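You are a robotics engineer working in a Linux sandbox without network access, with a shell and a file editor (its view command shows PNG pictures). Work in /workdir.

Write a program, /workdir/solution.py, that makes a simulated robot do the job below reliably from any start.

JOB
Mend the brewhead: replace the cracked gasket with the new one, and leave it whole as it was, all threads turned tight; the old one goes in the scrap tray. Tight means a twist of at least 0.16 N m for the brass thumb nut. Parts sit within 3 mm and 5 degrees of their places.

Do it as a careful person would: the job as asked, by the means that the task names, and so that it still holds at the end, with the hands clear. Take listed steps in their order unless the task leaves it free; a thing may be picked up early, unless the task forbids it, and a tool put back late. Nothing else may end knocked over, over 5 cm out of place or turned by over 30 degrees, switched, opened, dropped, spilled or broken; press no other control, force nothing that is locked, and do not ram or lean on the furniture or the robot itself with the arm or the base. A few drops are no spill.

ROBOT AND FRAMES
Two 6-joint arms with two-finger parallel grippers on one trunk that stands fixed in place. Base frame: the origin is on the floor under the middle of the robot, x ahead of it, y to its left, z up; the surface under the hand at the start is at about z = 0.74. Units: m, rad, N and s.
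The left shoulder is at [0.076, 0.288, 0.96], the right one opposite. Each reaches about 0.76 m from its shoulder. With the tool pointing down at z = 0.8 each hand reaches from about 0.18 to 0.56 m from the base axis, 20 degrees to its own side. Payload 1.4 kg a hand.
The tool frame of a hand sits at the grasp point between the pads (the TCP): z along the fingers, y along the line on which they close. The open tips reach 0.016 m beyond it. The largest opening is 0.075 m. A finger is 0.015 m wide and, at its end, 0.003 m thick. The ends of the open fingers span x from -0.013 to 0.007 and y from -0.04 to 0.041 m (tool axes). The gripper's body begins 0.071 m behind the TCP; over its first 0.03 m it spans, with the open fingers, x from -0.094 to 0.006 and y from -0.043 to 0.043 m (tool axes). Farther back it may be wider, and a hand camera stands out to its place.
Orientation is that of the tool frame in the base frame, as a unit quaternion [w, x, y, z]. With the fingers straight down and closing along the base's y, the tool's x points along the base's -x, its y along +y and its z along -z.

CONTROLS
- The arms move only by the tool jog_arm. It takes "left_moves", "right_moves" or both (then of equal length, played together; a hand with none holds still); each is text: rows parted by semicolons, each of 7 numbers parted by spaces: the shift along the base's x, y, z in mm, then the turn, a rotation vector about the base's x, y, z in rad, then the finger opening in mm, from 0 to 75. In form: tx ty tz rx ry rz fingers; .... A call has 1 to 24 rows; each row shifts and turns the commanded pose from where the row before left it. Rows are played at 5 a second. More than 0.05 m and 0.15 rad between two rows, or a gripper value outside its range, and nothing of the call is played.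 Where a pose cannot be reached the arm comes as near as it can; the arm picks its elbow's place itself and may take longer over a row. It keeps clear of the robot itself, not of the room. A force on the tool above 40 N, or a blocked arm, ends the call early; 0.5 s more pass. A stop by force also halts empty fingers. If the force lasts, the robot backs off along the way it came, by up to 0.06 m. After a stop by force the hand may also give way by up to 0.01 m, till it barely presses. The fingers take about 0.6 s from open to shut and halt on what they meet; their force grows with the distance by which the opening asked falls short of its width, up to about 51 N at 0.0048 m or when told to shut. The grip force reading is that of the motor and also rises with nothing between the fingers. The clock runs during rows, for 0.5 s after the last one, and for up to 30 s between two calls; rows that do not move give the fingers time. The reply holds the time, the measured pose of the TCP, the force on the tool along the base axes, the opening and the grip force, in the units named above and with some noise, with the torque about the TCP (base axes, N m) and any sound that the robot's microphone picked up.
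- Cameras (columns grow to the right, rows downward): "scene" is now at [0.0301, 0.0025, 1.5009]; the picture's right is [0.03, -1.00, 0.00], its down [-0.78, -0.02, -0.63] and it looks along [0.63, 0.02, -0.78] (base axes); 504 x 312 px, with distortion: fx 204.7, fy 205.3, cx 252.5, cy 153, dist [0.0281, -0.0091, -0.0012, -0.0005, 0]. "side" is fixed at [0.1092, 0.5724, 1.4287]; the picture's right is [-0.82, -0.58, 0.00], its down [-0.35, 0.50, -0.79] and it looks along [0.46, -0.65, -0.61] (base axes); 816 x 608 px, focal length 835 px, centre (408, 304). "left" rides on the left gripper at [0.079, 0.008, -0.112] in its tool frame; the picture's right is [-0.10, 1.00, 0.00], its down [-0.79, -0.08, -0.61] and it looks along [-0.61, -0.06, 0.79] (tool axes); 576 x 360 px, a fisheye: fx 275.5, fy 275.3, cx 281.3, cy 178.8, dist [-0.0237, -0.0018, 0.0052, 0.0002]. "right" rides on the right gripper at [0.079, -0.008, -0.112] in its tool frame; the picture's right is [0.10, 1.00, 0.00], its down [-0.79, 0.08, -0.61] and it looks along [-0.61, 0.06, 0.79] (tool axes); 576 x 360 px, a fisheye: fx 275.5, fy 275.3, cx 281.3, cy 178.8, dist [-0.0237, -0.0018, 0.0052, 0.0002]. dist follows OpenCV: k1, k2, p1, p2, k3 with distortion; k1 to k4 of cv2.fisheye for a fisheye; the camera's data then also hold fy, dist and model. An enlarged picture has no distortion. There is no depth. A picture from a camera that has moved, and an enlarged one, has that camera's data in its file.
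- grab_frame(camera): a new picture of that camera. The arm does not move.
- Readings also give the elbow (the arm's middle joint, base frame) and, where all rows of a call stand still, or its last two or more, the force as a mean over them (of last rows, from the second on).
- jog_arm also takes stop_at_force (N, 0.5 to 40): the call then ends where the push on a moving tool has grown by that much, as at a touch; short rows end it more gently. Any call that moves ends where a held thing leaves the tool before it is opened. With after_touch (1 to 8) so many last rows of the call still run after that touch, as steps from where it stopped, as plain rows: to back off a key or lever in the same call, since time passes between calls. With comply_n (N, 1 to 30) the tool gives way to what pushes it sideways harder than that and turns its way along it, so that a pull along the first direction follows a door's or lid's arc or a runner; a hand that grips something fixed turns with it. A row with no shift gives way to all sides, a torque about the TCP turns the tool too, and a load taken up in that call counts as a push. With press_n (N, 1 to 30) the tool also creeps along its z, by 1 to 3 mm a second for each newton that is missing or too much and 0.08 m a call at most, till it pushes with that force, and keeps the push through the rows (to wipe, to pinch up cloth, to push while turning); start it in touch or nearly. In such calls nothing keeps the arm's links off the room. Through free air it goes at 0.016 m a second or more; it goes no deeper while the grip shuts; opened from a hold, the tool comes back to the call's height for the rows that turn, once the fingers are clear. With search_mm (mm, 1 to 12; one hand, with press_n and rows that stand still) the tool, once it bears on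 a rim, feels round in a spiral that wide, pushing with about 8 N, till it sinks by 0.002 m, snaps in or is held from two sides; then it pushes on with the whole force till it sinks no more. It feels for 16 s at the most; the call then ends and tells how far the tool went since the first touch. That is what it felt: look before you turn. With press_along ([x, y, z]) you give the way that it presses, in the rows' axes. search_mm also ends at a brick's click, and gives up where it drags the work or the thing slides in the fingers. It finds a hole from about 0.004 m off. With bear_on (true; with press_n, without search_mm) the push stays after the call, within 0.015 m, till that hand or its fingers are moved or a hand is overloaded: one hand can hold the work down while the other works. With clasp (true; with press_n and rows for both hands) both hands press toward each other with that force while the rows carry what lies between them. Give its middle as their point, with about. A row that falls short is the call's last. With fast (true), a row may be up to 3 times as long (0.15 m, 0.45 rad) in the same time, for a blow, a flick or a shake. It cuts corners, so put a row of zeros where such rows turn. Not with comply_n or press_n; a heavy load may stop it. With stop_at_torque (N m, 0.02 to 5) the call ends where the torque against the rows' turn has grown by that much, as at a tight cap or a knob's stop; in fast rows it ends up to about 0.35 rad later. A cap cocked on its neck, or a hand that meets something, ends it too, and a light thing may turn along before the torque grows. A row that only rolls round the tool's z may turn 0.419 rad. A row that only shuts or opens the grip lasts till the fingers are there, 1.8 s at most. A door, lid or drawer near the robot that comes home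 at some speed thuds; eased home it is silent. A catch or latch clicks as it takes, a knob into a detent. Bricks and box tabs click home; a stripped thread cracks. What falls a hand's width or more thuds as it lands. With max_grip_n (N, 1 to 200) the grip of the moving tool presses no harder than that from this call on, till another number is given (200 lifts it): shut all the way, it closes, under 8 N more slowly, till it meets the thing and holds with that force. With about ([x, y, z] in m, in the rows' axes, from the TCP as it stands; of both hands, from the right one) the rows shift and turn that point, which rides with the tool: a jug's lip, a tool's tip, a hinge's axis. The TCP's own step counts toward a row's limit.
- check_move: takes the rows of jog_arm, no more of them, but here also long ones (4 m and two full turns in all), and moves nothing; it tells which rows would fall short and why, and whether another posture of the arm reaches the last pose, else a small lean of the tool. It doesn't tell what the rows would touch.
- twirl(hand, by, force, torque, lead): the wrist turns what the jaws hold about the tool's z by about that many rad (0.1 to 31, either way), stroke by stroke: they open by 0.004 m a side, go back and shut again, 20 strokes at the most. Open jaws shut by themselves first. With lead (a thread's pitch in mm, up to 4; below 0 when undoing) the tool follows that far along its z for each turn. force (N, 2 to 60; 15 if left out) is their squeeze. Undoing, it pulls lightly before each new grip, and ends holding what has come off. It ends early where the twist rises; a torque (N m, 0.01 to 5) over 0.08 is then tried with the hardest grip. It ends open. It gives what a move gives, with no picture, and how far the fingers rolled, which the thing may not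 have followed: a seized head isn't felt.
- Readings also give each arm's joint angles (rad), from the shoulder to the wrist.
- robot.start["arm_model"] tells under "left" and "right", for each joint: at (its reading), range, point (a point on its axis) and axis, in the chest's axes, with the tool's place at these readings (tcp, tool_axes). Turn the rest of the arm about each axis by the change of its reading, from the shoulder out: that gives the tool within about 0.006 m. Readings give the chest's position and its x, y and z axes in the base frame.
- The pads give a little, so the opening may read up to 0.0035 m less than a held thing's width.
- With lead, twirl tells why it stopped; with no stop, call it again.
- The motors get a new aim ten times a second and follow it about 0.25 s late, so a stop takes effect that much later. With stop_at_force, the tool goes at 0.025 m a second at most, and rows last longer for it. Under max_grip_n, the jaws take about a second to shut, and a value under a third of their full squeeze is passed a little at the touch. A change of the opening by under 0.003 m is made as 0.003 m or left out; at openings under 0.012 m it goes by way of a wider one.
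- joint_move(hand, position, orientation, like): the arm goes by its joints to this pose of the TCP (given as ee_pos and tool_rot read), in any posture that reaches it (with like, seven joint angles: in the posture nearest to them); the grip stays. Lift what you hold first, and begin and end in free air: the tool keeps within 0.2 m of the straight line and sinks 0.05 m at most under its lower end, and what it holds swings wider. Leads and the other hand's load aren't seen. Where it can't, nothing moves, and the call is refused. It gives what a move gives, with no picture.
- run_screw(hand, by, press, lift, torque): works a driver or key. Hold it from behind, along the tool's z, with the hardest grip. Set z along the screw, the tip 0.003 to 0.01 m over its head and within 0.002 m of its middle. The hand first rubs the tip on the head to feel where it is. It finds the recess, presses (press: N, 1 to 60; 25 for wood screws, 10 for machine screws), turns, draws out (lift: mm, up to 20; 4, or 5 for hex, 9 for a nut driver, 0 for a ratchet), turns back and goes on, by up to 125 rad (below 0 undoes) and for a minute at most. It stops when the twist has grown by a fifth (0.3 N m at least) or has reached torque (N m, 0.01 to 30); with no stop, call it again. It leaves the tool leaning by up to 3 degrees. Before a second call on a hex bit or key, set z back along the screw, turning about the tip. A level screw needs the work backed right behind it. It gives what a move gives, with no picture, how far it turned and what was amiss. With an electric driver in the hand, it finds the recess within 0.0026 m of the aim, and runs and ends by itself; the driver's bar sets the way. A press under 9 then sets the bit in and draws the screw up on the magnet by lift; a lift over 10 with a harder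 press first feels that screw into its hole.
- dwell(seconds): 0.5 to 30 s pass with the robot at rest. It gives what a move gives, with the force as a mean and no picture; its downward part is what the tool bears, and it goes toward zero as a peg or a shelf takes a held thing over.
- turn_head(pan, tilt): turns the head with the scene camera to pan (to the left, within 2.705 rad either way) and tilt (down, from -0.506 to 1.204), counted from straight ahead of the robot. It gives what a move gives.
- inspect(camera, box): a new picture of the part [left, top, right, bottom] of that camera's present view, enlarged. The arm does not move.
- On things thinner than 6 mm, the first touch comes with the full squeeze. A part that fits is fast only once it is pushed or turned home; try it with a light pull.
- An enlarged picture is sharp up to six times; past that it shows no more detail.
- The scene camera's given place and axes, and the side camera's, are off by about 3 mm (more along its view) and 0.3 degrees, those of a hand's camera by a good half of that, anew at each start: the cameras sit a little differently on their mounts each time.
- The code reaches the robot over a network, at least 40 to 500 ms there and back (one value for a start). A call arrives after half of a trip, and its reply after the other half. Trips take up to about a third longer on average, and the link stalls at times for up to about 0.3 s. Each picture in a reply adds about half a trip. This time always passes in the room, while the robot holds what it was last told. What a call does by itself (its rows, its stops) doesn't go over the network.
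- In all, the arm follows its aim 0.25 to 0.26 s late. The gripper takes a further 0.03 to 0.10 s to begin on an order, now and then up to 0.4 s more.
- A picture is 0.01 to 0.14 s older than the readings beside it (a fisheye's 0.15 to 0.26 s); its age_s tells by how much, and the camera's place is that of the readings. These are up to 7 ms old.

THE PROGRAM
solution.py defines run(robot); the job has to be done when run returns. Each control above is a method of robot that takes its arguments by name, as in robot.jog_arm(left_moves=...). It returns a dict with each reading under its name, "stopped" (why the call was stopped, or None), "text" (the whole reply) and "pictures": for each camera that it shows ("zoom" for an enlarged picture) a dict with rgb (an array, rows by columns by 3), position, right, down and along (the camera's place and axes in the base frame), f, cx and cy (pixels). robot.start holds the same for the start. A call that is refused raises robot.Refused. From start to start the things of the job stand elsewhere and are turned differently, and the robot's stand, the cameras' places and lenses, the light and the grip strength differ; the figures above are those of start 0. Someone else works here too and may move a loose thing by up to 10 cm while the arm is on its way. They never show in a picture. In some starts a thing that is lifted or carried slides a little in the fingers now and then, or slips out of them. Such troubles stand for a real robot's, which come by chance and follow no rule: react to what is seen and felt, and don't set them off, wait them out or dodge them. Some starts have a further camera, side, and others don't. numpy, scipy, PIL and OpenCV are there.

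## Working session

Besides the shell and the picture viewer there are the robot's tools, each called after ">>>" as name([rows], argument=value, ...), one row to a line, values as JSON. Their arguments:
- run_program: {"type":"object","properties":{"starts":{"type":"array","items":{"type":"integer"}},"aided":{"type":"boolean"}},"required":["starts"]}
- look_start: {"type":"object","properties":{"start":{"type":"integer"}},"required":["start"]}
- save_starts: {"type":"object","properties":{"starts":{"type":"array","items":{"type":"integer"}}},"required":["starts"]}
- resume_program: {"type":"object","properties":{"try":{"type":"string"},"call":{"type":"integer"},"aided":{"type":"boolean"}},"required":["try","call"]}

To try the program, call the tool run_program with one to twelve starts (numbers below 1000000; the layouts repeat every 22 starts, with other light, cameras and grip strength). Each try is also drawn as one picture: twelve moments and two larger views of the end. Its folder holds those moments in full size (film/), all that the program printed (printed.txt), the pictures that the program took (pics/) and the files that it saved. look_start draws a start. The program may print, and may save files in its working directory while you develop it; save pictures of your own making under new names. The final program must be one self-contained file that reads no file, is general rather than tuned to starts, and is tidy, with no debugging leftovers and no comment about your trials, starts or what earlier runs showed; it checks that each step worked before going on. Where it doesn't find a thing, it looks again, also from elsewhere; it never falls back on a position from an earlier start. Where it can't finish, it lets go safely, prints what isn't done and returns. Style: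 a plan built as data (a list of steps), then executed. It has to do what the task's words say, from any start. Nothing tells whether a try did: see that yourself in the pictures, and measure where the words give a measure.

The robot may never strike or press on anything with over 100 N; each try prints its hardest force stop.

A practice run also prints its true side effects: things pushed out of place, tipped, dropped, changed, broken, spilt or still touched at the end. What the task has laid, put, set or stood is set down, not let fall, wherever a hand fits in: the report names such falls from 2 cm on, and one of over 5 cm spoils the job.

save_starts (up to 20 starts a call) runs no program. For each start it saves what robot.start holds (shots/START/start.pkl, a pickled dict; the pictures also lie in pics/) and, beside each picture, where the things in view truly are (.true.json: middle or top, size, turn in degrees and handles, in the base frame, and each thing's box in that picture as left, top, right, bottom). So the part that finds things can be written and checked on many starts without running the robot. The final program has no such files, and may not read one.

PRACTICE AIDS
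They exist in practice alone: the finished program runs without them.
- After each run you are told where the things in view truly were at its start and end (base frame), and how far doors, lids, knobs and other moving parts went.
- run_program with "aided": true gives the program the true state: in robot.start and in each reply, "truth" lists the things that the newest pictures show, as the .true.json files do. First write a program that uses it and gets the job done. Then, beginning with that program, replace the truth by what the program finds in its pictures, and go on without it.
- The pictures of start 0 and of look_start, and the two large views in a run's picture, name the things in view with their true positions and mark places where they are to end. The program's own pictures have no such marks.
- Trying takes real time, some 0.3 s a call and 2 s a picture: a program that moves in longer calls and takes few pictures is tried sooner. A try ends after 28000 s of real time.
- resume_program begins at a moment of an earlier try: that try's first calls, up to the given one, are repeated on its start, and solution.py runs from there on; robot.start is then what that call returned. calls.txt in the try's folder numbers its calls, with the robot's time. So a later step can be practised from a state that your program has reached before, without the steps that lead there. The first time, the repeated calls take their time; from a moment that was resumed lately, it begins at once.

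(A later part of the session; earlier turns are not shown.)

```bash
cd /workdir/dev && cat src/60_hands.py src/70_job.py
```

```text
# ---------------------------------------------------------------- handling things

HOVER = 24.0
SWINGS = np.arange(-80, 81, 10) * DEG  # headings of a hand, from the arm's own bearing


class Handler(Bench):
    """Takes parts and sets them down."""

    def other_arm(self, arm):
        return self.arms[arm is self.arms[0]]

    def nearer_arm(self, thing):
        return min(self.arms, key=lambda arm: norm((thing.middle - arm.stand)[:2]))

    def clear_height(self, arm, tool):
        """How high the tool has to be to pass over what stands near it."""
        points = hand_points(arm.width)
        if arm.load:
            points = np.r_[points, apply(arm.grasp, arm.load.shape.corners)]
        points = apply(tool, points)
        rise = self.table + 18 - points[:, 2].min()
        for other in self.others(arm.load):
            corners = apply(other.pose, other.shape.corners)
            low, high = corners.min(0) - 15, corners.max(0) + 15
            near = ((points > low) & (points < high))[:, :2].all(1)
            rise = (high[2] - points[near, 2]).max(initial=rise)
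        return tool[2, 3] + rise

    def travel(self, arm, goal, **options):
        """Go up as far as the way needs, across, and down to the goal."""
        start = arm.pose
        count = 2 + int(max(norm((goal - start)[:3, 3]) / 22, abs(heading_of(goal) - heading_of(start)) / 0.14))
        path = [between(start, goal, share) for share in np.linspace(0, 1, count)]
        needs = [self.clear_height(arm, tool) for tool in path]
        heights = [min(max(needs[:i + 2]), max(needs[max(i - 1, 0):])) for i in range(count)]
        path = [raised(tool, max(0, height - tool[2, 3])) for tool, height in zip(path, heights)]
        arm.move(path[0], *path, path[-1], goal, rest=2, **options)

    def park(self, arm):
        goal = hand_pose((300, math.copysign(380, arm.stand[1]), self.table + 190), 0, 0)
        if norm((goal - arm.pose)[:3, 3]) > 40:
            self.travel(arm, goal)

    def effort(self, arm, tool, part):
        """How awkward a pose of the open hand is; infinite if it is out of reach or in something."""
        slack = min(arm.slack(tool), arm.slack(raised(tool, 60)))
        if slack < 0.1:
            return math.inf
        points = apply(tool, hand_points(part.grip.opening))
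        points = np.concatenate([points + UP * rise for rise in (0, 15, 30, 45)])
        gaps = np.concatenate([other.shape.distances(apply(inv(other.pose), points), 15)
                               for other in self.others(part)])
        if gaps.min(initial=0) < -0.5:
            return math.inf
        swing = wrap(heading_of(tool) - arm.bearing(tool[:3, 3]))
        return np.exp(-gaps / 4).sum() + 0.5 * swing ** 2 + 5 * max(0.0, 0.4 - slack)

    def best_grasp(self, arm, part):
        """The handiest pose of the tool for taking the part, in the part's frame; None if there is none."""
        grip, options = part.grip, []
        for swing in SWINGS:
            heading = arm.bearing(part.middle) + swing - yaw_of(part.pose)
            if part.shape is CLAMP and abs(math.cos(heading)) > 0.55:
                continue
            for aside in {grip.aside, -grip.aside}:
                hold = hand_pose(UP * (grip.tips + TIP_DROP), heading) @ shift(0, aside, 0)
                effort = self.effort(arm, part.pose @ hold, part)
                if part.shape is CLAMP and arm is self.nearer_arm(self.body):
                    effort += min(self.effort(arm, self.seat(part) @ level(0 * UP, yaw) @ hold, part)
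                                  for yaw in (0, math.pi))
                options.append((effort, hold))
        effort, hold = min(options, key=lambda option: option[0])
        return hold if effort < math.inf else None

    def best_turn(self, arm, place, yaws):
        """The place, turned by that one of the yaws at which the held part is set down best."""
        goals = [place @ level(0 * UP, yaw) for yaw in yaws]
        efforts = [self.effort(arm, goal @ inv(arm.grasp), arm.load) + 0.5 * (yaw != 0)
                   for goal, yaw in zip(goals, yaws)]
        return goals[int(np.argmin(efforts))] if min(efforts) < math.inf else None

    def search(self, thing):
        """Find a thing whose place is not known, with the arms out of the way."""
        for arm in self.arms:
            self.park(arm)
        for pan, tilt in ((0, 1.0), (0.35, 0.9), (-0.35, 1.1)):
            self.map_table(pan, tilt)
            if self.spot_from_head(thing):
                return
        raise Stuck(f"the {thing.name} is nowhere to be seen")

    def straddle(self, arm, part, hold):
        """Bring the open fingers down round the part, which is looked at on the way."""
        self.travel(arm, raised(part.pose @ hold, HOVER), opening=part.grip.opening)
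        self.sight(arm)
        if not self.see(arm, part, 20):
            self.search(part)
            raise Mishap(f"the {part.name} has been moved")
        arm.trim(raised(part.pose @ hold, HOVER), within=1.0)
        if not arm.sink(part.pose @ hold) and (arm.pose - part.pose @ hold)[2, 3] > 2:
            raise Mishap(f"the fingers met something above the {part.name}")

    def grip(self, arm, part):
        arm.fingers(0, max_grip_n=part.grip.squeeze)
        arm.load, arm.grasp = part, inv(arm.pose) @ part.pose

    def lift(self, arm, height):
        arm.push(UP * (height + 10), pace=6, rest=2)
        self.check_hold(arm)

    def take(self, arm, part):
        """Get the part into this hand; the other one passes it if it lies out of reach."""
        if arm.load is part:
            return
        helper = self.other_arm(arm)
        if helper.load is part or self.best_grasp(arm, part) is None:
            if helper.load is not part and self.best_grasp(helper, part) is None:
                raise Stuck(f"no hand can get at the {part.name}")
            self.take(helper, part)
            self.lay_down(helper, self.arms)
        self.park(helper)
        hold = self.best_grasp(arm, part)
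        if hold is None:
            raise Mishap(f"the {part.name} lies out of reach")
        self.straddle(arm, part, hold)
        self.grip(arm, part)
        self.check_hold(arm)
        self.lift(arm, 12 + part.mouth * (part.pose[2, 3] > self.table + 20))

    def lower(self, arm, goal, mouth=0.0):
        """Bring the held part over the goal, and down until it bears on something."""
        self.travel(arm, raised(goal, mouth + HOVER) @ inv(arm.grasp))
        self.sight(arm)
        self.check_hold(arm)
        arm.trim(raised(goal, mouth + HOVER) @ inv(arm.grasp), within=1.0 if mouth else 2.0)
        if mouth:
            arm.sink(raised(goal, mouth + 6) @ inv(arm.grasp))
            self.sight(arm)
            self.check_hold(arm)
            arm.trim(raised(goal, mouth + 5) @ inv(arm.grasp), within=0.4)
        arm.sink(raised(goal, -5) @ inv(arm.grasp), pace=3 if mouth else 5)
        self.check_hold(arm)

    def release(self, arm):
        part = arm.load
        arm.ease()
        arm.fingers(part.grip.opening)
        arm.load = None
        arm.push(UP * (HOVER + 8), pace=10, rest=2)

    def lay_down(self, arm, arms):
        """Set the held part on a bare piece of the table that these arms reach well."""
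        part = arm.load
        room = cv2.distanceTransform((~self.busy).astype(np.uint8), cv2.DIST_L2, 5) * CELL
        for other in self.others(part):
            room = np.minimum(room, norm(self.cells - other.middle[:2], axis=2) - other.shape.radius)
        cost = norm(self.cells - self.body.middle[:2] + (150, 0), axis=2)
        cost += 10 * np.maximum(0, part.shape.radius + 42 - room)
        for user in arms:
            cost += 10 * np.maximum(0, abs(norm(self.cells - user.stand[:2], axis=2) - 390) - 70)
        cost[room < part.shape.radius + 10] = math.inf
        for index in np.argsort(cost, axis=None)[:2000:100]:
            place = level((*self.cells.reshape(-1, 2)[index], self.table), yaw_of(part.pose))
            goal = self.best_turn(arm, place, np.arange(0, 360, 15) * DEG)
            if goal is not None and cost.flat[index] < math.inf:
                break
        else:
            raise Stuck(f"there is no room for the {part.name}")
        self.lower(arm, goal)
        if part.pose[2, 3] > self.table + 5:
            self.busy.flat[index] = True
            raise Mishap(f"something lies where the {part.name} was to go")
        self.release(arm)
        self.see(arm, part)


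# ---------------------------------------------------------------- the job

PITCH = 1.25  # of the studs' thread
THREAD = 7.5  # how far above its seat a nut leaves the thread
PULL = 15.0  # how far the commanded pose rises to try whether a nut is free
UNDO, DO_UP = 1, -1


class Job(Handler):
    """The steps of the plan. Each can be begun again after a mishap."""

    @property
    def worker(self):
        return self.nearer_arm(self.body)

    def misfit(self, part):
        """How far the part is from its seat: sideways, in height and in tilt."""
        miss = offset(part.pose, self.seat(part))
        return norm(miss[:2]), miss[2], tilt_of(part.pose)

    def survey(self, body, *loose):
        self.search(body)
        self.table = body.pose[2, 3]
        for thing in self.things.values():
            if thing.seat and thing not in loose:
                thing.pose = self.seat(thing)
        for thing in loose:
            if not self.spot_from_head(thing):
                self.search(thing)

    def gauge_arms(self):
        """Show each hand's camera its own fingertips, and the brewhead from several sides."""
        for arm in (self.other_arm(self.worker), self.worker):
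            self.park(self.other_arm(arm))
            arm.find_own_fingertips()
            middle = self.body.pose[:3, 3]
            bearing = arm.bearing(middle)
            short = max(50.0, norm((middle - arm.stand)[:2]) - 480)
            for swing, height in ((0, 150), (-35, 135), (35, 135)):
                point = apply(level(middle, bearing), (-short, -swing, height))
                self.travel(arm, hand_pose(point, bearing + swing * DEG))
                self.sight(arm)
            if len(arm.sightings) < 2:
                raise Mishap(f"the {arm.side} hand's camera does not find the brewhead")

    # Thumb nuts

    def sweep(self, nut, way):
        """The headings between which the hand turns a nut this way."""
        arm, top = self.worker, apply(self.seat(nut), UP * NUT.height)
        bearing, half = arm.bearing(top), 58 * DEG
        while half > 15 * DEG and min(arm.slack(hand_pose(top, bearing + side * half)) for side in (1, -1)) < 0.2:
            half -= 4 * DEG
        return bearing - way * half, bearing + way * half

    def arc(self, nut, start, end, climb=0.0):
        """Poses of the hand round the nut, from one heading to another."""
        height = self.misfit(nut)[1] + nut.grip.tips + TIP_DROP
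        shares = np.linspace(0, 1, math.ceil(abs(end - start) / 0.146) + 1)
        return [hand_pose(apply(self.seat(nut), UP * (height + climb * t)), start + (end - start) * t) for t in shares]

    def turn(self, nut, start, end, squeeze, pull=False):
        """Grip the nut and turn it from one heading to the other; tell how far it then rises to a pull."""
        arm, climb = self.worker, (end - start) * PITCH / (2 * math.pi)
        arm.move(*self.arc(nut, start, end, climb)[1:], opening=0, max_grip_n=squeeze)
        nut.pose = raised(nut.pose, climb)
        if abs(arm.width - nut.grip.width) > 5:
            raise Mishap(f"the fingers have lost the {nut.name}")
        height = arm.reading[2, 3]
        if pull:
            arm.push(UP * PULL, rest=1)
        return arm.reading[2, 3] - height

    def swing_back(self, nut, end, start):
        """Let go of the nut, go back for the next stroke, and see how high the nut stands."""
        arm, poses = self.worker, self.arc(nut, end, start)
        if arm.pressure < -10:
            arm.move(poses[0])
        arm.move(*poses[1:], opening=nut.grip.opening)
        if not self.see(arm, nut, 5) or self.misfit(nut)[0] > 4:
            raise Mishap(f"the {nut.name} is not on its stud")

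    def reach_nut(self, nut, heading):
        hold = hand_pose(UP * (nut.grip.tips + TIP_DROP), heading - yaw_of(nut.pose))
        self.straddle(self.worker, nut, hold)
        self.sight(self.worker)

    def unscrew(self, nut):
        arm = self.worker
        if self.misfit(nut)[0] > 4 or arm.load is nut:
            return
        start, end = self.sweep(nut, UNDO)
        for heading in (end, (start + end) / 2):
            self.travel(arm, raised(self.arc(nut, heading, heading)[0], HOVER))
            self.sight(arm)
        self.reach_nut(nut, start)
        for _ in range(60):
            rise = self.turn(nut, start, end, nut.grip.squeeze, pull=self.misfit(nut)[1] > THREAD - 1.5)
            if rise > 4.5:
                arm.load, arm.grasp = nut, inv(arm.pose) @ raised(nut.pose, rise)
                return self.lift(arm, 10)
            self.swing_back(nut, end, start)
        raise Stuck(f"the {nut.name} does not come off")

    def screw_on(self, nut):
        arm = self.worker
        start, end = self.sweep(nut, DO_UP)
        self.take(arm, nut)
        yaw = start - heading_of(self.seat(nut) @ inv(arm.grasp))
        self.insert(arm, raised(self.seat(nut), THREAD) @ level(0 * UP, yaw), nut.mouth - THREAD)
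        arm.load = None
        for _ in range(40):
            self.turn(nut, start, end, 10)
            self.swing_back(nut, end, start)
            if self.misfit(nut)[1] < 1.0:
                break

    def tighten(self, nut):
        pass

    # The other parts

    def lay_aside(self, part):
        self.take(self.worker, part)
        self.lay_down(self.worker, [self.worker])

    def scrap(self, part):
        arm = self.nearer_arm(self.tray)
        self.take(arm, part)
        self.travel(arm, hand_pose(self.tray.middle + UP * 60, arm.bearing(self.tray.middle)))
        self.sight(arm)
        if not self.see(arm, self.tray, 25):
            self.search(self.tray)
            raise Mishap("the scrap tray has been moved")
        goal = self.best_turn(arm, raised(self.tray.pose, 4), np.arange(0, 360, 10) * DEG)
        if goal is None:
            raise Stuck("the scrap tray is out of reach")
        self.lower(arm, goal)
        self.release(arm)
        self.see(arm, part)

    def insert(self, arm, goal, mouth):
        part = arm.load
        self.lower(arm, goal, mouth)
        for _ in range(6):
            if (part.pose - goal)[2, 3] < 2 and tilt_of(part.pose) < 4 * DEG:
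                return
            arm.ease(-12)
            self.sight(arm)
            self.check_hold(arm)
            arm.trim(raised(goal, (part.pose - goal)[2, 3]) @ inv(arm.grasp), within=0.4)
            arm.sink(raised(goal, -5) @ inv(arm.grasp), pace=3)
            self.check_hold(arm)
        raise Stuck(f"the {part.name} does not go into its place")

    def fit_part(self, part):
        arm = self.worker
        self.take(arm, part)
        yaws = np.arange(0, 2 * math.pi, part.shape.period or 10 * DEG)
        goal = self.best_turn(arm, self.seat(part), yaws)
        if goal is None:
            raise Stuck(f"the {part.name} is held badly")
        self.insert(arm, goal, part.mouth)
        self.release(arm)
        self.sight(arm)
        self.see(arm, part)

    def stand_back(self):
        for arm in self.arms:
            self.park(arm)


PLAN = [
    ("find the brewhead, the new gasket and the tray", Job.survey, "brewhead", "new gasket", "scrap tray"),
    ("gauge the arms on the brewhead", Job.gauge_arms),
    ("undo the first thumb nut", Job.unscrew, "first thumb nut"),
    ("lay the first thumb nut aside", Job.lay_aside, "first thumb nut"),
    ("undo the second thumb nut", Job.unscrew, "second thumb nut"),
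    ("lay the second thumb nut aside", Job.lay_aside, "second thumb nut"),
    ("take off the clamp plate", Job.lay_aside, "clamp plate"),
    ("take off the shower screen", Job.lay_aside, "shower screen"),
    ("put the cracked gasket in the scrap tray", Job.scrap, "cracked gasket"),
    ("fit the new gasket", Job.fit_part, "new gasket"),
    ("put the shower screen back", Job.fit_part, "shower screen"),
    ("put the clamp plate back", Job.fit_part, "clamp plate"),
    ("screw on the first thumb nut", Job.screw_on, "first thumb nut"),
    ("screw on the second thumb nut", Job.screw_on, "second thumb nut"),
    ("tighten the first thumb nut", Job.tighten, "first thumb nut"),
    ("tighten the second thumb nut", Job.tighten, "second thumb nut"),
    ("take the hands clear", Job.stand_back),
]


def carry_out(job, step, tries=6):
    _, action, *names = step
    for attempt in range(tries):
        try:
            return action(job, *(job.things[name] for name in names))
        except Mishap as mishap:
            raise Stuck(str(mishap)) from mishap


def run(robot):
    job = Job(robot)
    for done, step in enumerate(PLAN):
        try:
            carry_out(job, step)
        except (Stuck, robot.Refused) as reason:
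            print(f"Stopped: {reason}. Not done: " + "; ".join(words for words, *_ in PLAN[done:]) + ".")
            return
    print("The brewhead is mended.")
```

```bash
cd /workdir/dev && cat hooks.py build.py lib.py n.sh calls.py exp_tight.py
```

```text
# ---------------------------------------------------------------- development hooks
import pickle as _pk, os as _os, sys as _sys, time as _time
np.set_printoptions(suppress=True, precision=2, linewidth=200)
class _Dev:
    n = 0; t = 0; truth = {}; k = 0; cpu = 0
def note(*a):
    a = [round(float(x), 2) if isinstance(x, (float, np.floating)) else x for x in a]
    print('[%d %.0fs]' % (_Dev.n, _Dev.t), *a, file=open('notes.txt', 'a'))
def d6(e): return np.r_[e[:3], e[3:] / DEG].round(1)
def desc(p): return '%s yaw %.1f tilt %.1f' % (p[:3, 3].round(1), yaw_of(p) / DEG, tilt_of(p) / DEG)
def truth(word):
    return ' '.join('%s y%s t%s' % ([round(c * 1000) for c in t['centre']], t['yaw'], t['tilt']) for t in _Dev.truth if word in t['name'] and 'centre' in t)
class Spy:
    def __init__(s, r): s.r = r; s.start = r.start; s.Refused = r.Refused
    def __getstate__(s): return {}
    def __setstate__(s, d): pass
    def __getattr__(s, name):
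        if name.startswith('__') or name == 'r': raise AttributeError(name)
        def call(**kw):
            out = getattr(s.r, name)(**kw); _Dev.n += 1
            _Dev.t = out.get('time_s', _Dev.t); _Dev.truth = out.get('truth', _Dev.truth)
            _pk.dump((_Dev.n, name, kw, {k: v for k, v in out.items() if k != 'pictures'}), open('calls.pkl', 'ab'))
            odd = [l for l in out['text'].split('\n') if not l.startswith(('time_s', 'left_', 'right_', 'chest', 'head pan', 'left joints', 'right joints', 'taken')) and 'times; it has' not in l]
            if odd or out['stopped']: note('   REPLY', name, odd, out['stopped'] if not odd else '')
            return out
        return call
def overlay(view, shape, pose):
    im = np.ascontiguousarray(np.clip(view.rgb, 0, 255).astype(np.uint8))
    z = 2 if im.shape[1] < 300 else 1
    im = cv2.resize(im, None, fx=z, fy=z, interpolation=cv2.INTER_CUBIC)
    pts, tg = view.outline(shape, pose)
    if len(pts):
        px, nr = view.trace(pose, pts, tg); off, w = view.nearest_edges(px, nr, 3)
        for p, o, ww in zip(px, off, w):
            cv2.circle(im, tuple(int(v) for v in np.round(((p + .5) * z - .5) * 16)), 14, (0, 255, 0) if abs(o) < max(1, .33 * view.per_mm) and ww > .1 else (255, 0, 255), -1, cv2.LINE_AA, 4)
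    return im
def shape_name(shape):
    return next((k for k, v in globals().items() if v is shape), 'x')
_find = View.find
def _spy_find(self, shape, guesses, doubt, span, tries=3):
    t = _time.process_time()
    m = _find(self, shape, guesses, doubt, span, tries)
    if getattr(_Dev, 'off', False): return m
    _Dev.k += 1; name = 'f%04d_%03d_%s' % (_Dev.n, _Dev.k, shape_name(shape))
    cv2.imwrite(name + '.jpg', overlay(self, shape, m.pose)[..., ::-1])
    _pk.dump(dict(rgb=np.round(self.rgb).astype(np.uint8), f=self.f, centre=self.centre, per_mm=self.per_mm, camera=self.camera, shape=shape_name(shape), guesses=guesses, doubt=doubt, span=span, tries=tries, pose=m.pose, score=m.score, truth=_Dev.truth,
                  screens=[(shape_name(s) if shape_name(s) != 'x' else s.solids, p) for s, p in self.screens]), open(name + '.pkl', 'wb'))
    note('   find', name, 'score %.2f' % m.score, 'moved', d6(offset(m.pose, guesses[0])), 'sd', None if m.spread is None else np.sqrt(np.diag(m.spread))[:3], '%.1fs' % (_time.process_time() - t))
    return m
View.find = _spy_find



WORD = {'new gasket': 'new', 'cracked gasket': 'cracked', 'shower screen': 'screen', 'clamp plate': 'clamp', 'first thumb nut': 'nut', 'second thumb nut': 'nut', 'scrap tray': 'tray', 'brewhead': 'zzz'}
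def state_of(job, t):
    if t.pose is None: return t.name + ' unknown'
    fix = shift(550, 130, 740) @ inv(job.body.pose) if t is not job.body else np.eye(4)
    return '%s %s y%.0f t%.1f | %s' % (t.name, apply(fix, t.middle).round(1), yaw_of(fix @ t.pose) / DEG, tilt_of(t.pose) / DEG, truth(WORD[t.name]))
def wrap_method(cls, name, after):
    inner = getattr(cls, name)
    def outer(self, *a, **k):
        try: out = inner(self, *a, **k)
        except (Mishap, Stuck) as e:
            if not getattr(e, 'told', 0): note('RAISED in', name, repr(e)); e.told = 1
            raise
        text = after(self, out, *a, **k)
        if text is not None: note(name, *text)
        return out
    setattr(cls, name, outer)
wrap_method(Bench, 'see', lambda s, o, arm, t, *a, **k: (o, state_of(s, t)))
wrap_method(Bench, 'spot_from_head', lambda s, o, t, *a, **k: (o, state_of(s, t)))
wrap_method(Bench, 'check_hold', lambda s, o, arm, *a, **k: ('w', arm.width, state_of(s, arm.load)))
wrap_method(Arm, 'sink', lambda s, o, g, *a, **k: (o, d6(offset(s.pose, g)), 'pressure', s.pressure, 'F', s.force, 'idle', s.idle_force, 'trail', d6(s.trail)))
wrap_method(Arm, 'trim', lambda s, o, g, *a, **k: (d6(offset(s.pose, g)),))
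wrap_method(Arm, 'send', lambda s, o, *a, **k: None)
wrap_method(Arm, 'find_own_fingertips', lambda s, o: (o, s.mount[:3, 3] - s.told_mount[:3, 3]))
wrap_method(Handler, 'best_grasp', lambda s, o, arm, p, *a, **k: (arm.side, p.name, None if o is None else round(heading_of(p.pose @ o) / DEG)))
wrap_method(Job, 'turn', lambda s, o, nut, *a, **k: (o, 'w', s.worker.width, 'lag', d6(offset(s.worker.reading, s.worker.aim)), 'F', s.worker.force, 'T', s.worker.twist))
def _map(s, o, *a, **k):
    im = np.clip(np.exp(s.colours) * 140, 0, 255).astype(np.uint8)
    cv2.imwrite('map%04d.png' % _Dev.n, np.r_[im, im * ~s.busy[..., None]][::-1, ::-1, ::-1])
wrap_method(Bench, 'map_table', _map)
_carry = carry_out
def snapshot(job):
    things = list(job.things.values())
    def flat(d):
        out = {}
        for k, v in d.items():
            if k in ('robot', 'arms', 'things', 'reply', 'cells', 'colours'): continue
            if isinstance(v, Thing): v = ('THING', v.name)
            if isinstance(v, dict) and 'rgb' in v: v = dict(v, rgb=np.zeros(np.shape(v['rgb'])[:2] + (0,), np.uint8))
            out[k] = v
        return out
    return dict(job=flat(job.__dict__), arms=[flat(a.__dict__) for a in job.arms], things={t.name: {k: v for k, v in t.__dict__.items() if k in ('pose', 'lost')} for t in things})
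def carry_out(job, step, *a, **k):
    i = [s[0] for s in PLAN].index(step[0])
    note('==== STEP', i + globals().get('FIRST', 0), step[0])
    _pk.dump(dict(snapshot(job), call=_Dev.n, step=step[0], start={k: v for k, v in job.robot.start.items() if k != 'pictures'}), open('state%02d.pkl' % (i + globals().get('FIRST', 0)), 'wb'))
    step = (step[0], getattr(Job, step[1].__name__), *step[2:])
    try: return _carry(job, step, *a, **k)
    except Exception as e:
        import traceback; note('FAILED', traceback.format_exc()[-1500:] if not isinstance(e, Stuck) else repr(e)); raise
def resume_from(blob):
    import base64, zlib
    st = _pk.loads(zlib.decompress(base64.b64decode(blob)))
    globals()['FIRST'] = [s[0] for s in PLAN].index(st['step'])
    del PLAN[:FIRST]
    init = Job.__init__
    def new_init(self, robot):
        now = robot.start
        robot.start = dict(st['start'], pictures={a['side']: a['lens'] for a in st['arms']})
        init(self, robot); _Dev.n = st['call']
        def fill(o, d):
            for k, v in d.items(): setattr(o, k, self.things[v[1]] if isinstance(v, tuple) and len(v) == 2 and isinstance(v[0], str) and v[0] == 'THING' else v)
        fill(self, st['job'])
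        for a, d in zip(self.arms, st['arms']): fill(a, d)
        for n, d in st['things'].items(): fill(self.things[n], d)
    Job.__init__ = new_init
_run = run
def run(robot):
    _run(Spy(robot))
"""build.py [clean] [resume RUN STEP] [extra files...]"""
import sys, glob, pickle, zlib, base64
a=sys.argv[1:]
src=''.join(open(f).read() for f in sorted(glob.glob('/workdir/dev/src/*.py')))
if a[:1]!=['clean']:
    src+=open('/workdir/dev/hooks.py').read()
    if a[:1]==['resume']:
        raw=open('/workdir/runs/%s/state%02d.pkl'%(a[1],int(a[2])),'rb').read(); st=pickle.loads(raw)
        src+='resume_from(%r)\n'%base64.b64encode(zlib.compress(raw)).decode(); print('resume',a[1],'call',st['call'],st['step']); a=a[3:]
    for f in a: src+=open(f).read()
open('/workdir/solution.py','w').write(src); compile(src,'s','exec'); print(src.count('\n'),'lines')
import glob, pickle, sys, os
sys.path.insert(0,'/workdir/dev')
from mont import mont
exec(''.join(open(f).read() for f in sorted(glob.glob('/workdir/dev/src/*.py'))))
_h=open('/workdir/dev/hooks.py').read()
exec(_h[:_h.index('_find = View.find')])
def load(path):
    d=pickle.load(open(path,'rb'))
    v=View.__new__(View); v.rgb=d['rgb'].astype(np.float32); v.f=d['f']; v.centre=d['centre']; v.per_mm=d['per_mm']; v.camera=d['camera']
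    v.size=np.array(v.rgb.shape[1::-1]); v.image=cv2.GaussianBlur(v.rgb,(0,0),0.8)@View.CHANNELS; v.ridges=None
    sc=[]
    for s,p in d['screens']:
        if isinstance(s,str): sc.append((globals()[s],p))
        else:
            sh=Shape(); sh.solids=s; sc.append((sh,p))
    v.screens=sc
    return v,d
def rectify(v, pose, z, hx, hy, k=8):
    ys,xs=np.meshgrid(np.arange(hy,-hy,-1/k),np.arange(hx,-hx,-1/k))
    pts=np.c_[xs.ravel(),ys.ravel(),np.full(xs.size,z)]
    px=v.pixels(apply(pose,pts)).reshape(*xs.shape,2).astype(np.float32)
    return np.clip(cv2.remap(v.rgb,px,None,cv2.INTER_CUBIC),0,255).astype(np.uint8)
#!/bin/bash
# n.sh RUN : compact notes
sed 's/ sd \[[^]]*\]//; s/  */ /g; s/ [0-9.]*s$//; s/thumb //; s/check_hold/hold/; s/\[ /[/g; s/ \]/]/g; s/, /,/g' /workdir/runs/$1/notes.txt
import pickle, sys, numpy as np
np.set_printoptions(suppress=True, precision=1, linewidth=200)
def calls(run):
    f=open('/workdir/runs/%s/calls.pkl'%run,'rb'); out=[]
    while True:
        try: out.append(pickle.load(f))
        except EOFError: return out
if __name__=='__main__':
    rng=[tuple(map(int,a.split('-'))) for a in sys.argv[2:]]
    last={}
    for n,name,kw,r in calls(sys.argv[1]):
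        for s in ('left','right'):
            if s+'_moves' in kw:
                rows=np.array([[float(x) for x in row.split()] for row in kw[s+'_moves'].split(';')])
                p=np.array(r[s+'_ee_pos'])*1000
                if any(a<=n<=b for a,b in rng):
                    print(n,s[0],len(rows),'cmd',rows[:,:3].sum(0),'rz %.1f'%(rows[:,5].sum()*57.3),'got',p-last.get(s,p),'F',r[s+'_force'],'T',r[s+'_ft_torque'][2],'w %.1f'%(r[s+'_width']*1000),r['stopped'] or '')
                last[s]=p
def tighten(self, nut):
    arm = self.worker
    start, end = self.sweep(nut, DO_UP)
    self.reach_nut(nut, start)
    limit = 0.5 if 'first' in nut.name else 1.5
    for k in range(6):
        arm.fingers(0, max_grip_n=200)
        for h in np.arange(start, end, -5 * DEG)[1:]:
            arm.move(self.arc(nut, h, h)[0])
            note('  tight', k, round((start - h) / DEG), 'lag', d6(offset(arm.reading, arm.aim)), 'T', arm.twist, 'w', arm.width, truth('nut'))
            if abs(arm.twist) > limit: break
        else:
            self.swing_back(nut, end, start); continue
        break
    arm.fingers(46); note('released', truth('nut')); arm.push(UP * 35)
Job.tighten = tighten
```

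```bash
cd /workdir && ls runs | tail -30 && ls runs/010_start5 | grep -v '^f0\|^f1' | head -40 && python3 dev/mont.py 4 330 runs/010_start{0,1,2,3,4,5,6,7}/map000*.png 2>&1 | tail -1; cat dev/mont.py
```

```text
002_start0
003_start0
003_start1
003_start2
003_start4
003_start5
003_start8
004_start4
005_start1
006_start1
007_start1
008_start1
009_start0
009_start2
009_start3
009_start5
009_start7
009_start8
010_start0
010_start1
010_start10
010_start11
010_start2
010_start3
010_start4
010_start5
010_start6
010_start7
010_start8
010_start9
calls.pkl
calls.txt
film
film.png
map0006.png
notes.txt
pics
printed.txt
solution.py
state00.pkl
state01.pkl
state02.pkl
state03.pkl
state04.pkl
state05.pkl
state06.pkl
state07.pkl
state08.pkl
state09.pkl
state10.pkl
state11.pkl
state12.pkl
state13.pkl
state14.pkl
state15.pkl
state16.pkl
import sys, numpy as np
from PIL import Image, ImageDraw
def mont(items, out, cols=3, h=480):
    ims=[]
    for it in items:
        if isinstance(it,str): im=Image.open(it).convert('RGB'); name=it.split('/')[-1]
        elif isinstance(it,tuple): im=Image.fromarray(it[1]); name=it[0]
        else: im=Image.fromarray(it); name=''
        if h: im=im.resize((round(im.width*h/im.height),h),Image.LANCZOS)
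        ImageDraw.Draw(im).text((3,3),name,fill=(0,255,255))
        ims.append(im)
    rows=[ims[i:i+cols] for i in range(0,len(ims),cols)]
    W=max(sum(i.width for i in r) for r in rows); H=sum(max(i.height for i in r) for r in rows)
    M=Image.new('RGB',(W,H)); y=0
    for r in rows:
        x=0
        for i in r: M.paste(i,(x,y)); x+=i.width
        y+=max(i.height for i in r)
    M.save(out)
if __name__=='__main__':
    mont(sys.argv[3:], '/workdir/pics/m.png', int(sys.argv[1]), int(sys.argv[2]))
```

View /workdir/start0/pics/000_side.png

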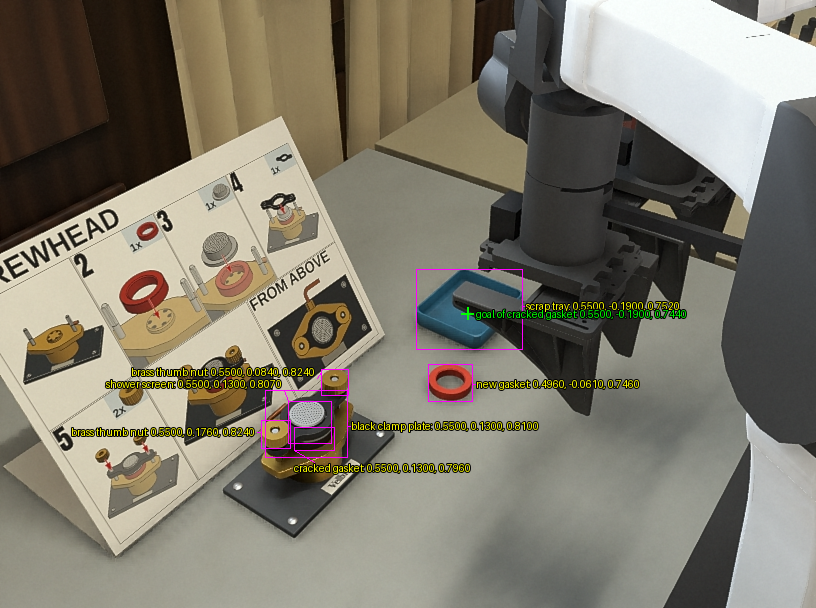

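View /workdir/pics/m.png

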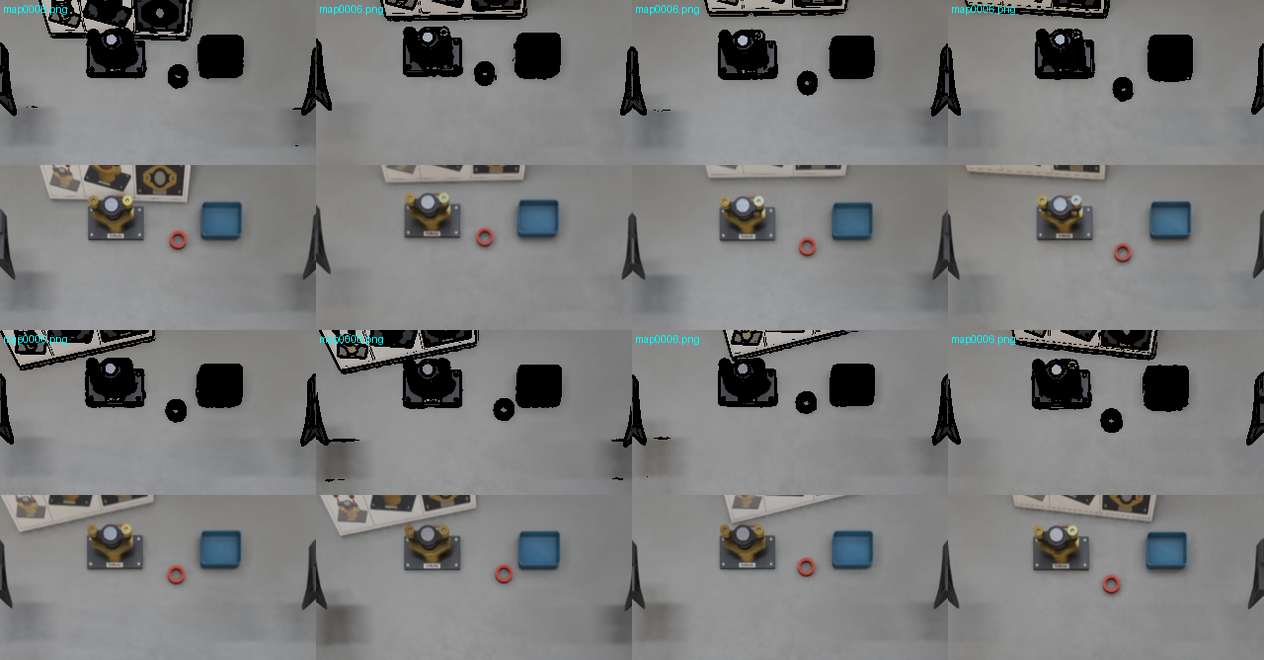

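```bash
cd /workdir && dev/n.sh 010_start5 | grep -v 'find f\|turn \|trim\|sink' | grep -v 'see True \(first\|second\)' | cut -c1-170 | head -90
```

```text
[0 0s] ==== STEP 0 find the brewhead,the new gasket and the tray
[8 10s] spot_from_head True brewhead [541.8 124.6 790.8] y-0 t0.0 | 
[10 10s] spot_from_head True new gasket [484.7 -86.5 746.3] y0 t0.0 | [484,-87,746] y-85.0 t0
[11 10s] spot_from_head True scrap tray [551.8 -190.3 750.7] y0 t0.0 | [550,-190,752] y-90.0 t0
[11 10s] ==== STEP 1 gauge the arms on the brewhead
[12 10s] find_own_fingertips True [-2.06 -0.18 1.9]
[21 31s] find_own_fingertips True [0.4 -1.78 0.42]
[27 42s] ==== STEP 2 undo the first nut
[124 235s] hold w 25.6 first nut [548.4 85.4 863.8] y0 t0.4 | [550,176,824] y-90.0 t0 [549,84,863] y-90.0 t0
[124 235s] ==== STEP 3 lay the first nut aside
[127 239s] hold w 25.6 first nut [393.4 130. 771.8] y-0 t1.3 | [550,176,824] y-90.0 t0 [393,130,772] y-90.0 t1
[136 246s] hold w 25.6 first nut [395.9 131.1 748.1] y0 t0.3 | [550,176,824] y-90.0 t0 [395,130,749] y-90.0 t0
[140 250s] ==== STEP 4 undo the second nut
[225 437s] hold w 26.6 second nut [546.1 175.5 860.3] y-0 t1.1 | [546,177,860] y4.0 t1 [395,130,748] y-90.0 t0
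[225 437s] ==== STEP 5 lay the second nut aside
[228 441s] hold w 26.6 second nut [404.2 65.6 778.6] y-75 t0.9 | [404,66,778] y-70.0 t1 [395,130,748] y-90.0 t0
[237 448s] hold w 26.6 second nut [404.5 62. 748.5] y-75 t0.3 | [404,63,749] y-71.0 t0 [395,130,748] y-90.0 t0
[241 452s] ==== STEP 6 take off the clamp plate
[241 452s] best_grasp left clamp plate -60
[241 452s] best_grasp left clamp plate -60
[244 456s] see True clamp plate [551. 130. 810.5] y0 t0.0 | [551,130,810] y-90.0 t0
[254 464s] hold w 54.4 clamp plate [550.1 129.4 810.5] y-0 t0.3 | [550,130,811] y-90.0 t0
[256 467s] hold w 54.4 clamp plate [547.7 129.7 845.7] y-1 t0.7 | [547,131,846] y-90.0 t1
[259 472s] hold w 54.4 clamp plate [387.1 243.7 772.5] y-1 t0.5 | [385,247,774] y-90.0 t1
[269 479s] hold w 54.4 clamp plate [388. 245.2 743.4] y-1 t0.2 | [385,249,746] y-90.0 t0
[273 483s] see True clamp plate [387.2 245.5 743.7] y-0 t0.0 | [385,249,744] y-90.0 t0
[273 483s] ==== STEP 7 take off the shower screen
[273 483s] best_grasp left shower screen -50
[273 483s] best_grasp left shower screen -50
[276 488s] see True shower screen [549. 129.3 807.3] y0 t0.0 | [550,130,807] y-90.0 t0
[286 497s] hold w 36.7 shower screen [549.2 129.4 807.3] y0 t0.5 | [549,130,807] y-90.0 t0
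[288 499s] hold w 36.7 shower screen [546.2 129.9 824.3] y-0 t1.6 | [547,131,824] y-90.0 t1
[291 504s] hold w 36.7 shower screen [321.8 96.6 780.2] y-0 t0.9 | [322,97,780] y-90.0 t0
[300 510s] hold w 36.7 shower screen [325.3 90.7 751.6] y-0 t0.5 | [325,90,751] y-90.0 t1
[304 514s] see True shower screen [325.5 90.7 751.8] y-0 t0.0 | [326,90,751] y-89.0 t0
[304 514s] ==== STEP 8 put the cracked gasket in the scrap tray
[304 514s] best_grasp right cracked gasket None
[304 514s] best_grasp left cracked gasket -50
[304 514s] best_grasp left cracked gasket -50
[304 514s] best_grasp left cracked gasket -50
[307 520s] see True cracked gasket [549. 130.2 795.3] y0 t0.0 | [549,130,796] y-90.0 t0
[317 528s] hold w 8.6 cracked gasket [550. 129.1 795.8] y0 t0.4 | [550,130,796] y-94.0 t1
[319 530s] hold w 8.3 cracked gasket [545.9 130.1 812.2] y-0 t1.2 | [546,131,812] y-93.0 t1
[321 535s] hold w 8.3 cracked gasket [349.6 -3.1 779.4] y-0 t0.3 | [349,-3,779] y-93.0 t0
[329 541s] hold w 8.3 cracked gasket [351.1 -0.4 746.] y0 t0.1 | [351,-1,746] y-93.0 t0
[333 544s] see True cracked gasket [351.2 -0.5 746.5] y0 t0.0 | [351,-1,746] y-93.0 t0
[335 551s] best_grasp right cracked gasket 46
[339 558s] see True cracked gasket [354.2 1.4 743.9] y0 t0.0 | [351,-1,746] y-93.0 t0
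[350 567s] hold w 9.0 cracked gasket [355.6 2.9 744.2] y0 t0.1 | [352,1,746] y-97.0 t0
[352 568s] hold w 9.0 cracked gasket [352.8 0.3 758.8] y0 t0.8 | [349,-2,761] y-97.0 t1
[355 573s] see True scrap tray [551.4 -189.3 751.] y0 t0.0 | [550,-190,752] y-90.0 t0
[358 576s] hold w 9.0 cracked gasket [550.7 -190.1 776.3] y-0 t0.3 | [550,-192,776] y-98.0 t0
[367 583s] hold w 9.0 cracked gasket [551.3 -189.4 749.5] y-0 t0.2 | [551,-191,750] y-98.0 t0
[371 586s] see True cracked gasket [551.5 -190. 750.5] y-0 t0.0 | [551,-191,750] y-98.0 t0
[371 586s] ==== STEP 9 fit the new gasket
[371 586s] best_grasp left new gasket -63
[372 592s] best_grasp left new gasket -63
[375 599s] see True new gasket [482.9 -88.9 745.8] y0 t0.0 | [484,-87,746] y-85.0 t0
[385 608s] hold w 8.6 new gasket [484.4 -91.5 745.9] y0 t0.4 | [486,-90,746] y-93.0 t0
[387 610s] hold w 8.6 new gasket [481.1 -88.3 756.] y0 t0.7 | [482,-86,756] y-92.0 t1
[390 614s] hold w 8.6 new gasket [550.6 129.5 833.6] y0 t0.4 | [550,129,834] y-92.0 t1
[399 620s] hold w 8.6 new gasket [549.9 130.5 806.3] y-0 t0.2 | [550,131,807] y-92.0 t0
[409 628s] hold w 8.6 new gasket [550.3 130.4 795.4] y-0 t0.2 | [551,130,796] y-92.0 t0
[414 632s] see True new gasket [550.5 129.9 795.9] y-0 t0.0 | [551,130,796] y-92.0 t0
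[414 632s] ==== STEP 10 put the shower screen back
[414 632s] best_grasp left shower screen -40
[414 632s] best_grasp left shower screen -40
[417 636s] see True shower screen [325.4 90.5 752.1] y-0 t0.0 | [326,90,751] y-89.0 t0
[428 645s] hold w 36.7 shower screen [325.7 90.7 751.6] y-0 t0.8 | [325,90,751] y-89.0 t0
[430 647s] hold w 36.7 shower screen [323.3 93.4 768.9] y-0 t1.5 | [322,92,768] y-90.0 t1
[433 652s] hold w 36.7 shower screen [547.8 130.1 845.1] y0 t0.4 | [548,130,845] y-89.0 t0
[442 658s] hold w 36.7 shower screen [550.2 129.7 818.7] y-0 t0.2 | [550,129,819] y-89.0 t0
[451 664s] hold w 36.7 shower screen [550.8 129.6 807.2] y-0 t0.4 | [551,130,807] y-89.0 t0
[456 668s] see True shower screen [551.2 129.8 807.5] y-0 t0.0 | [552,130,807] y-89.0 t0
[456 668s] ==== STEP 11 put the clamp plate back
[456 668s] best_grasp left clamp plate -61
[456 668s] best_grasp left clamp plate -61
[459 673s] see True clamp plate [387. 246.2 743.9] y-0 t0.0 | [385,249,744] y-90.0 t0
[469 682s] hold w 54.4 clamp plate [384.6 243.8 743.1] y-1 t0.3 | [383,247,745] y-91.0 t0
[471 684s] hold w 54.4 clamp plate [382. 243.9 759.4] y-1 t0.7 | [380,247,761] y-91.0 t1
[474 688s] hold w 54.4 clamp plate [549. 132.5 865.6] y-0 t0.3 | [549,134,866] y-90.0 t1
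[485 696s] hold w 54.4 clamp plate [549.9 129.8 840.4] y0 t0.4 | [550,131,841] y-89.0 t0
[498 705s] hold w 54.4 clamp plate [550.1 131. 810.4] y1 t0.1 | [550,131,811] y-89.0 t0
[503 710s] see True clamp plate [550. 131.1 810.7] y1 t0.0 | [550,131,810] y-89.0 t0
[503 710s] ==== STEP 12 screw on the first nut
[503 710s] best_grasp left first nut -28
[503 710s] best_grasp left first nut -28
[516 722s] hold w 25.6 first nut [395.4 129.6 748.9] y0 t0.5 | [404,63,748] y-71.0 t0 [395,129,749] y-96.0 t0
[518 724s] hold w 25.6 first nut [391.3 132.1 765.6] y0 t1.4 | [404,63,748] y-71.0 t0 [390,132,765] y-96.0 t1
[521 728s] hold w 25.6 first nut [549.7 80.4 872.8] y49 t0.6 | [404,63,748] y-71.0 t0 [550,80,873] y-47.0 t1
```

```bash
cd /workdir && dev/n.sh 010_start1 | tail -8 | cut -c1-220; n=$(dev/n.sh 010_start1 | tail -1 | sed 's/^\[\([0-9]*\).*/\1/'); python3 dev/calls.py 010_start1 $((n-4))-$n; tail -4 runs/010_start1/calls.txt | cut -c1-200; cat runs/010_start1/printed.txt | cut -c1-200; echo; dev/n.sh 010_start10 | grep -v 'find f' | tail -22 | cut -c1-200
```

```text
[219 443s] see True clamp plate [548.7 128.8 810.4] y-0 t0.0 | [549,130,810] y-90.0 t0
[224 448s] trim [-0.1 -0.5 -1.6 0. 0.2 -0.2]
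[231 453s] sink True [0.4 0.5 -0. -0.1 -0.4 -0.] pressure 0.0 F 1.3 idle 1.3 trail [2.1 0.8 -2.7 0.1 -0.3 0.]
[233 455s] find f0233_068_CLAMP score 0.83 moved [-0. 0.6 0.4 0.2 0.3 0.2]
[233 455s] hold w 54.3 clamp plate [548.7 129.4 810.8] y0 t0.3 | [550,130,811] y-90.0 t0
[234 458s] REPLY jog_arm ['stopped in row 6 (left hand): the held thing left the tool; the commanded pose is now the measured one'] 
[234 458s] RAISED in send Mishap('the left arm was stopped: stopped in row 6 (left hand): the held thing left the tool; the commanded pose is now the measured one')
[234 458s] FAILED Stuck('the left arm was stopped: stopped in row 6 (left hand): the held thing left the tool; the commanded pose is now the measured one')
230 l 1 cmd [ 0.1  0.4 -3.8] rz 0.0 got [ 0.7  0.4 -3.7] F [4.1, -1.6, 1.3] T 0.0 w 73.0 
231 l 1 cmd [-0.3  0.1 -1.2] rz 0.0 got [ 0.   0.8 -1.3] F [-0.1, -0.6, 1.3] T 0.05 w 73.0 
232 l 2 cmd [0. 0. 0.] rz 0.0 got [ 0.   0.5 -1.9] F [-1.6, -0.1, -0.2] T -0.01 w 54.3 
234 l 10 cmd [ 0.   0.  46.4] rz 0.0 got [-2.5 -0.8 30.2] F [-1.2, 0.4, -0.2] T -0.03 w 0.0 stopped in row 6 (left hand): the held thing left the tool; the commanded pose is now the measured one
231 453.3 s jog_arm
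232 454.9 s jog_arm
233 454.9 s inspect
234 458.2 s jog_arm
Stopped: the left arm was stopped: stopped in row 6 (left hand): the held thing left the tool; the commanded pose is now the measured one. Not done: take off the clamp plate; take off the shower scree

[160 320s] turn 0.0 w 25.2 lag [1.4 0.4 8.6 0. -0.5 -0.3] F 0.7 T -0.14
[162 324s] see True second nut [550.7 176.6 827.] y0 t0.0 | [550,176,827] y-21.0 t0 [395,129,748] y-65.0 t0
[163 329s] turn 0.0 w 26.8 lag [0.7 -0.2 9.2 -0.1 -0.4 -0.5] F -0.4 T -0.09
[165 333s] see True second nut [550.2 176.8 827.3] y0 t0.0 | [550,176,827] y95.0 t0 [395,129,748] y-65.0 t0
[166 337s] turn 0.0 w 25.2 lag [1.3 0. 9.7 -0.1 -0.7 -0.6] F 0.1 T -0.05
[168 341s] see True second nut [549.7 176.7 827.5] y0 t0.0 | [550,176,828] y-155.0 t0 [395,129,748] y-65.0 t0
[169 346s] turn 0.0 w 26.8 lag [0.4 -0.4 10.1 -0.2 -0.3 -0.4] F 0.0 T -0.04
[171 350s] see True second nut [550.2 176.7 828.5] y0 t0.0 | [550,176,828] y-39.0 t0 [395,129,748] y-65.0 t0
[172 354s] turn 0.0 w 24.7 lag [-0.5 -1.1 10.8 -0.3 -0.3 -0.5] F -0.2 T -0.1
[174 358s] see True second nut [551.1 176.6 828.4] y0 t0.0 | [550,176,828] y70.0 t0 [395,129,748] y-65.0 t0
[175 362s] turn 0.0 w 24.7 lag [-1.4 -2.4 10.6 -0.6 0. -0.7] F 0.2 T -0.06
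[177 366s] see True second nut [549.8 176.5 828.5] y0 t0.0 | [550,176,829] y-160.0 t0 [395,129,748] y-65.0 t0
[178 371s] turn 0.0 w 26.8 lag [0.8 1.3 10.8 -0. -0.5 -0.7] F 0.2 T -0.1
[180 374s] see True second nut [550.8 176.1 829.2] y0 t0.0 | [550,176,829] y-44.0 t0 [395,129,748] y-65.0 t0
[181 379s] turn 0.0 w 24.7 lag [-0.7 -2.1 9.9 -0.5 -0.3 -0.7] F -0.9 T -0.08
[183 383s] see True second nut [549.9 176.4 828.9] y0 t0.0 | [550,176,830] y66.0 t0 [395,129,748] y-65.0 t0
[184 387s] turn 0.0 w 26.8 lag [0.1 -1.4 11.1 0.1 -0.2 -0.7] F 0.5 T -0.07
[186 391s] see True second nut [550.1 176.5 830.] y0 t0.0 | [550,176,830] y-178.0 t0 [395,129,748] y-65.0 t0
[188 397s] turn 1.3 w 24.7 lag [-0.6 -0.5 -3.8 -0.3 0.4 -0.1] F -5.8 T -0.08
[191 401s] see True second nut [550. 176.7 830.2] y0 t0.0 | [550,176,830] y-69.0 t0 [395,129,748] y-65.0 t0
[192 406s] RAISED in turn Mishap('the fingers have lost the second nut')
[192 406s] FAILED Stuck('the fingers have lost the second nut')
```

```bash
cd /workdir && for s in 0 1 2 3 4 5 6 7 8 9 11; do echo "== $s: $(dev/n.sh 010_start$s | grep ' hold ' | sed 's/.* w \([0-9.]*\) \([a-z]*\) .*\] y[-0-9]* t\([0-9.]*\) |.*/\2:\3/' | awk -F: '$2>2' | tr '\n' ' ')"; done; dev/n.sh 010_start0 | grep REPLY | cut -c1-420 | head -3
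```

```text
== 0: cracked:4.8 
== 1: 
== 2: 
== 3: 
== 4: 
== 5: 
== 6: 
== 7: shower:2.6 
== 8: 
== 9: 
== 11: shower:2.2 
[309 536s] REPLY jog_arm ["left hand out of reach,approached as far as the arm can: row 19 (row 19: the arm would meet the robot's body; short by 0.022 m and 0.0 rad)"] 
[312 537s] REPLY jog_arm ["left hand out of reach,approached as far as the arm can: row 1 (row 1: the arm would meet the robot's body; short by 0.019 m and 0.0 rad)"] 
[313 538s] REPLY jog_arm ["left hand out of reach,approached as far as the arm can: row 1 (row 1: the arm would meet the robot's body; short by 0.017 m and 0.0 rad)"] 
```

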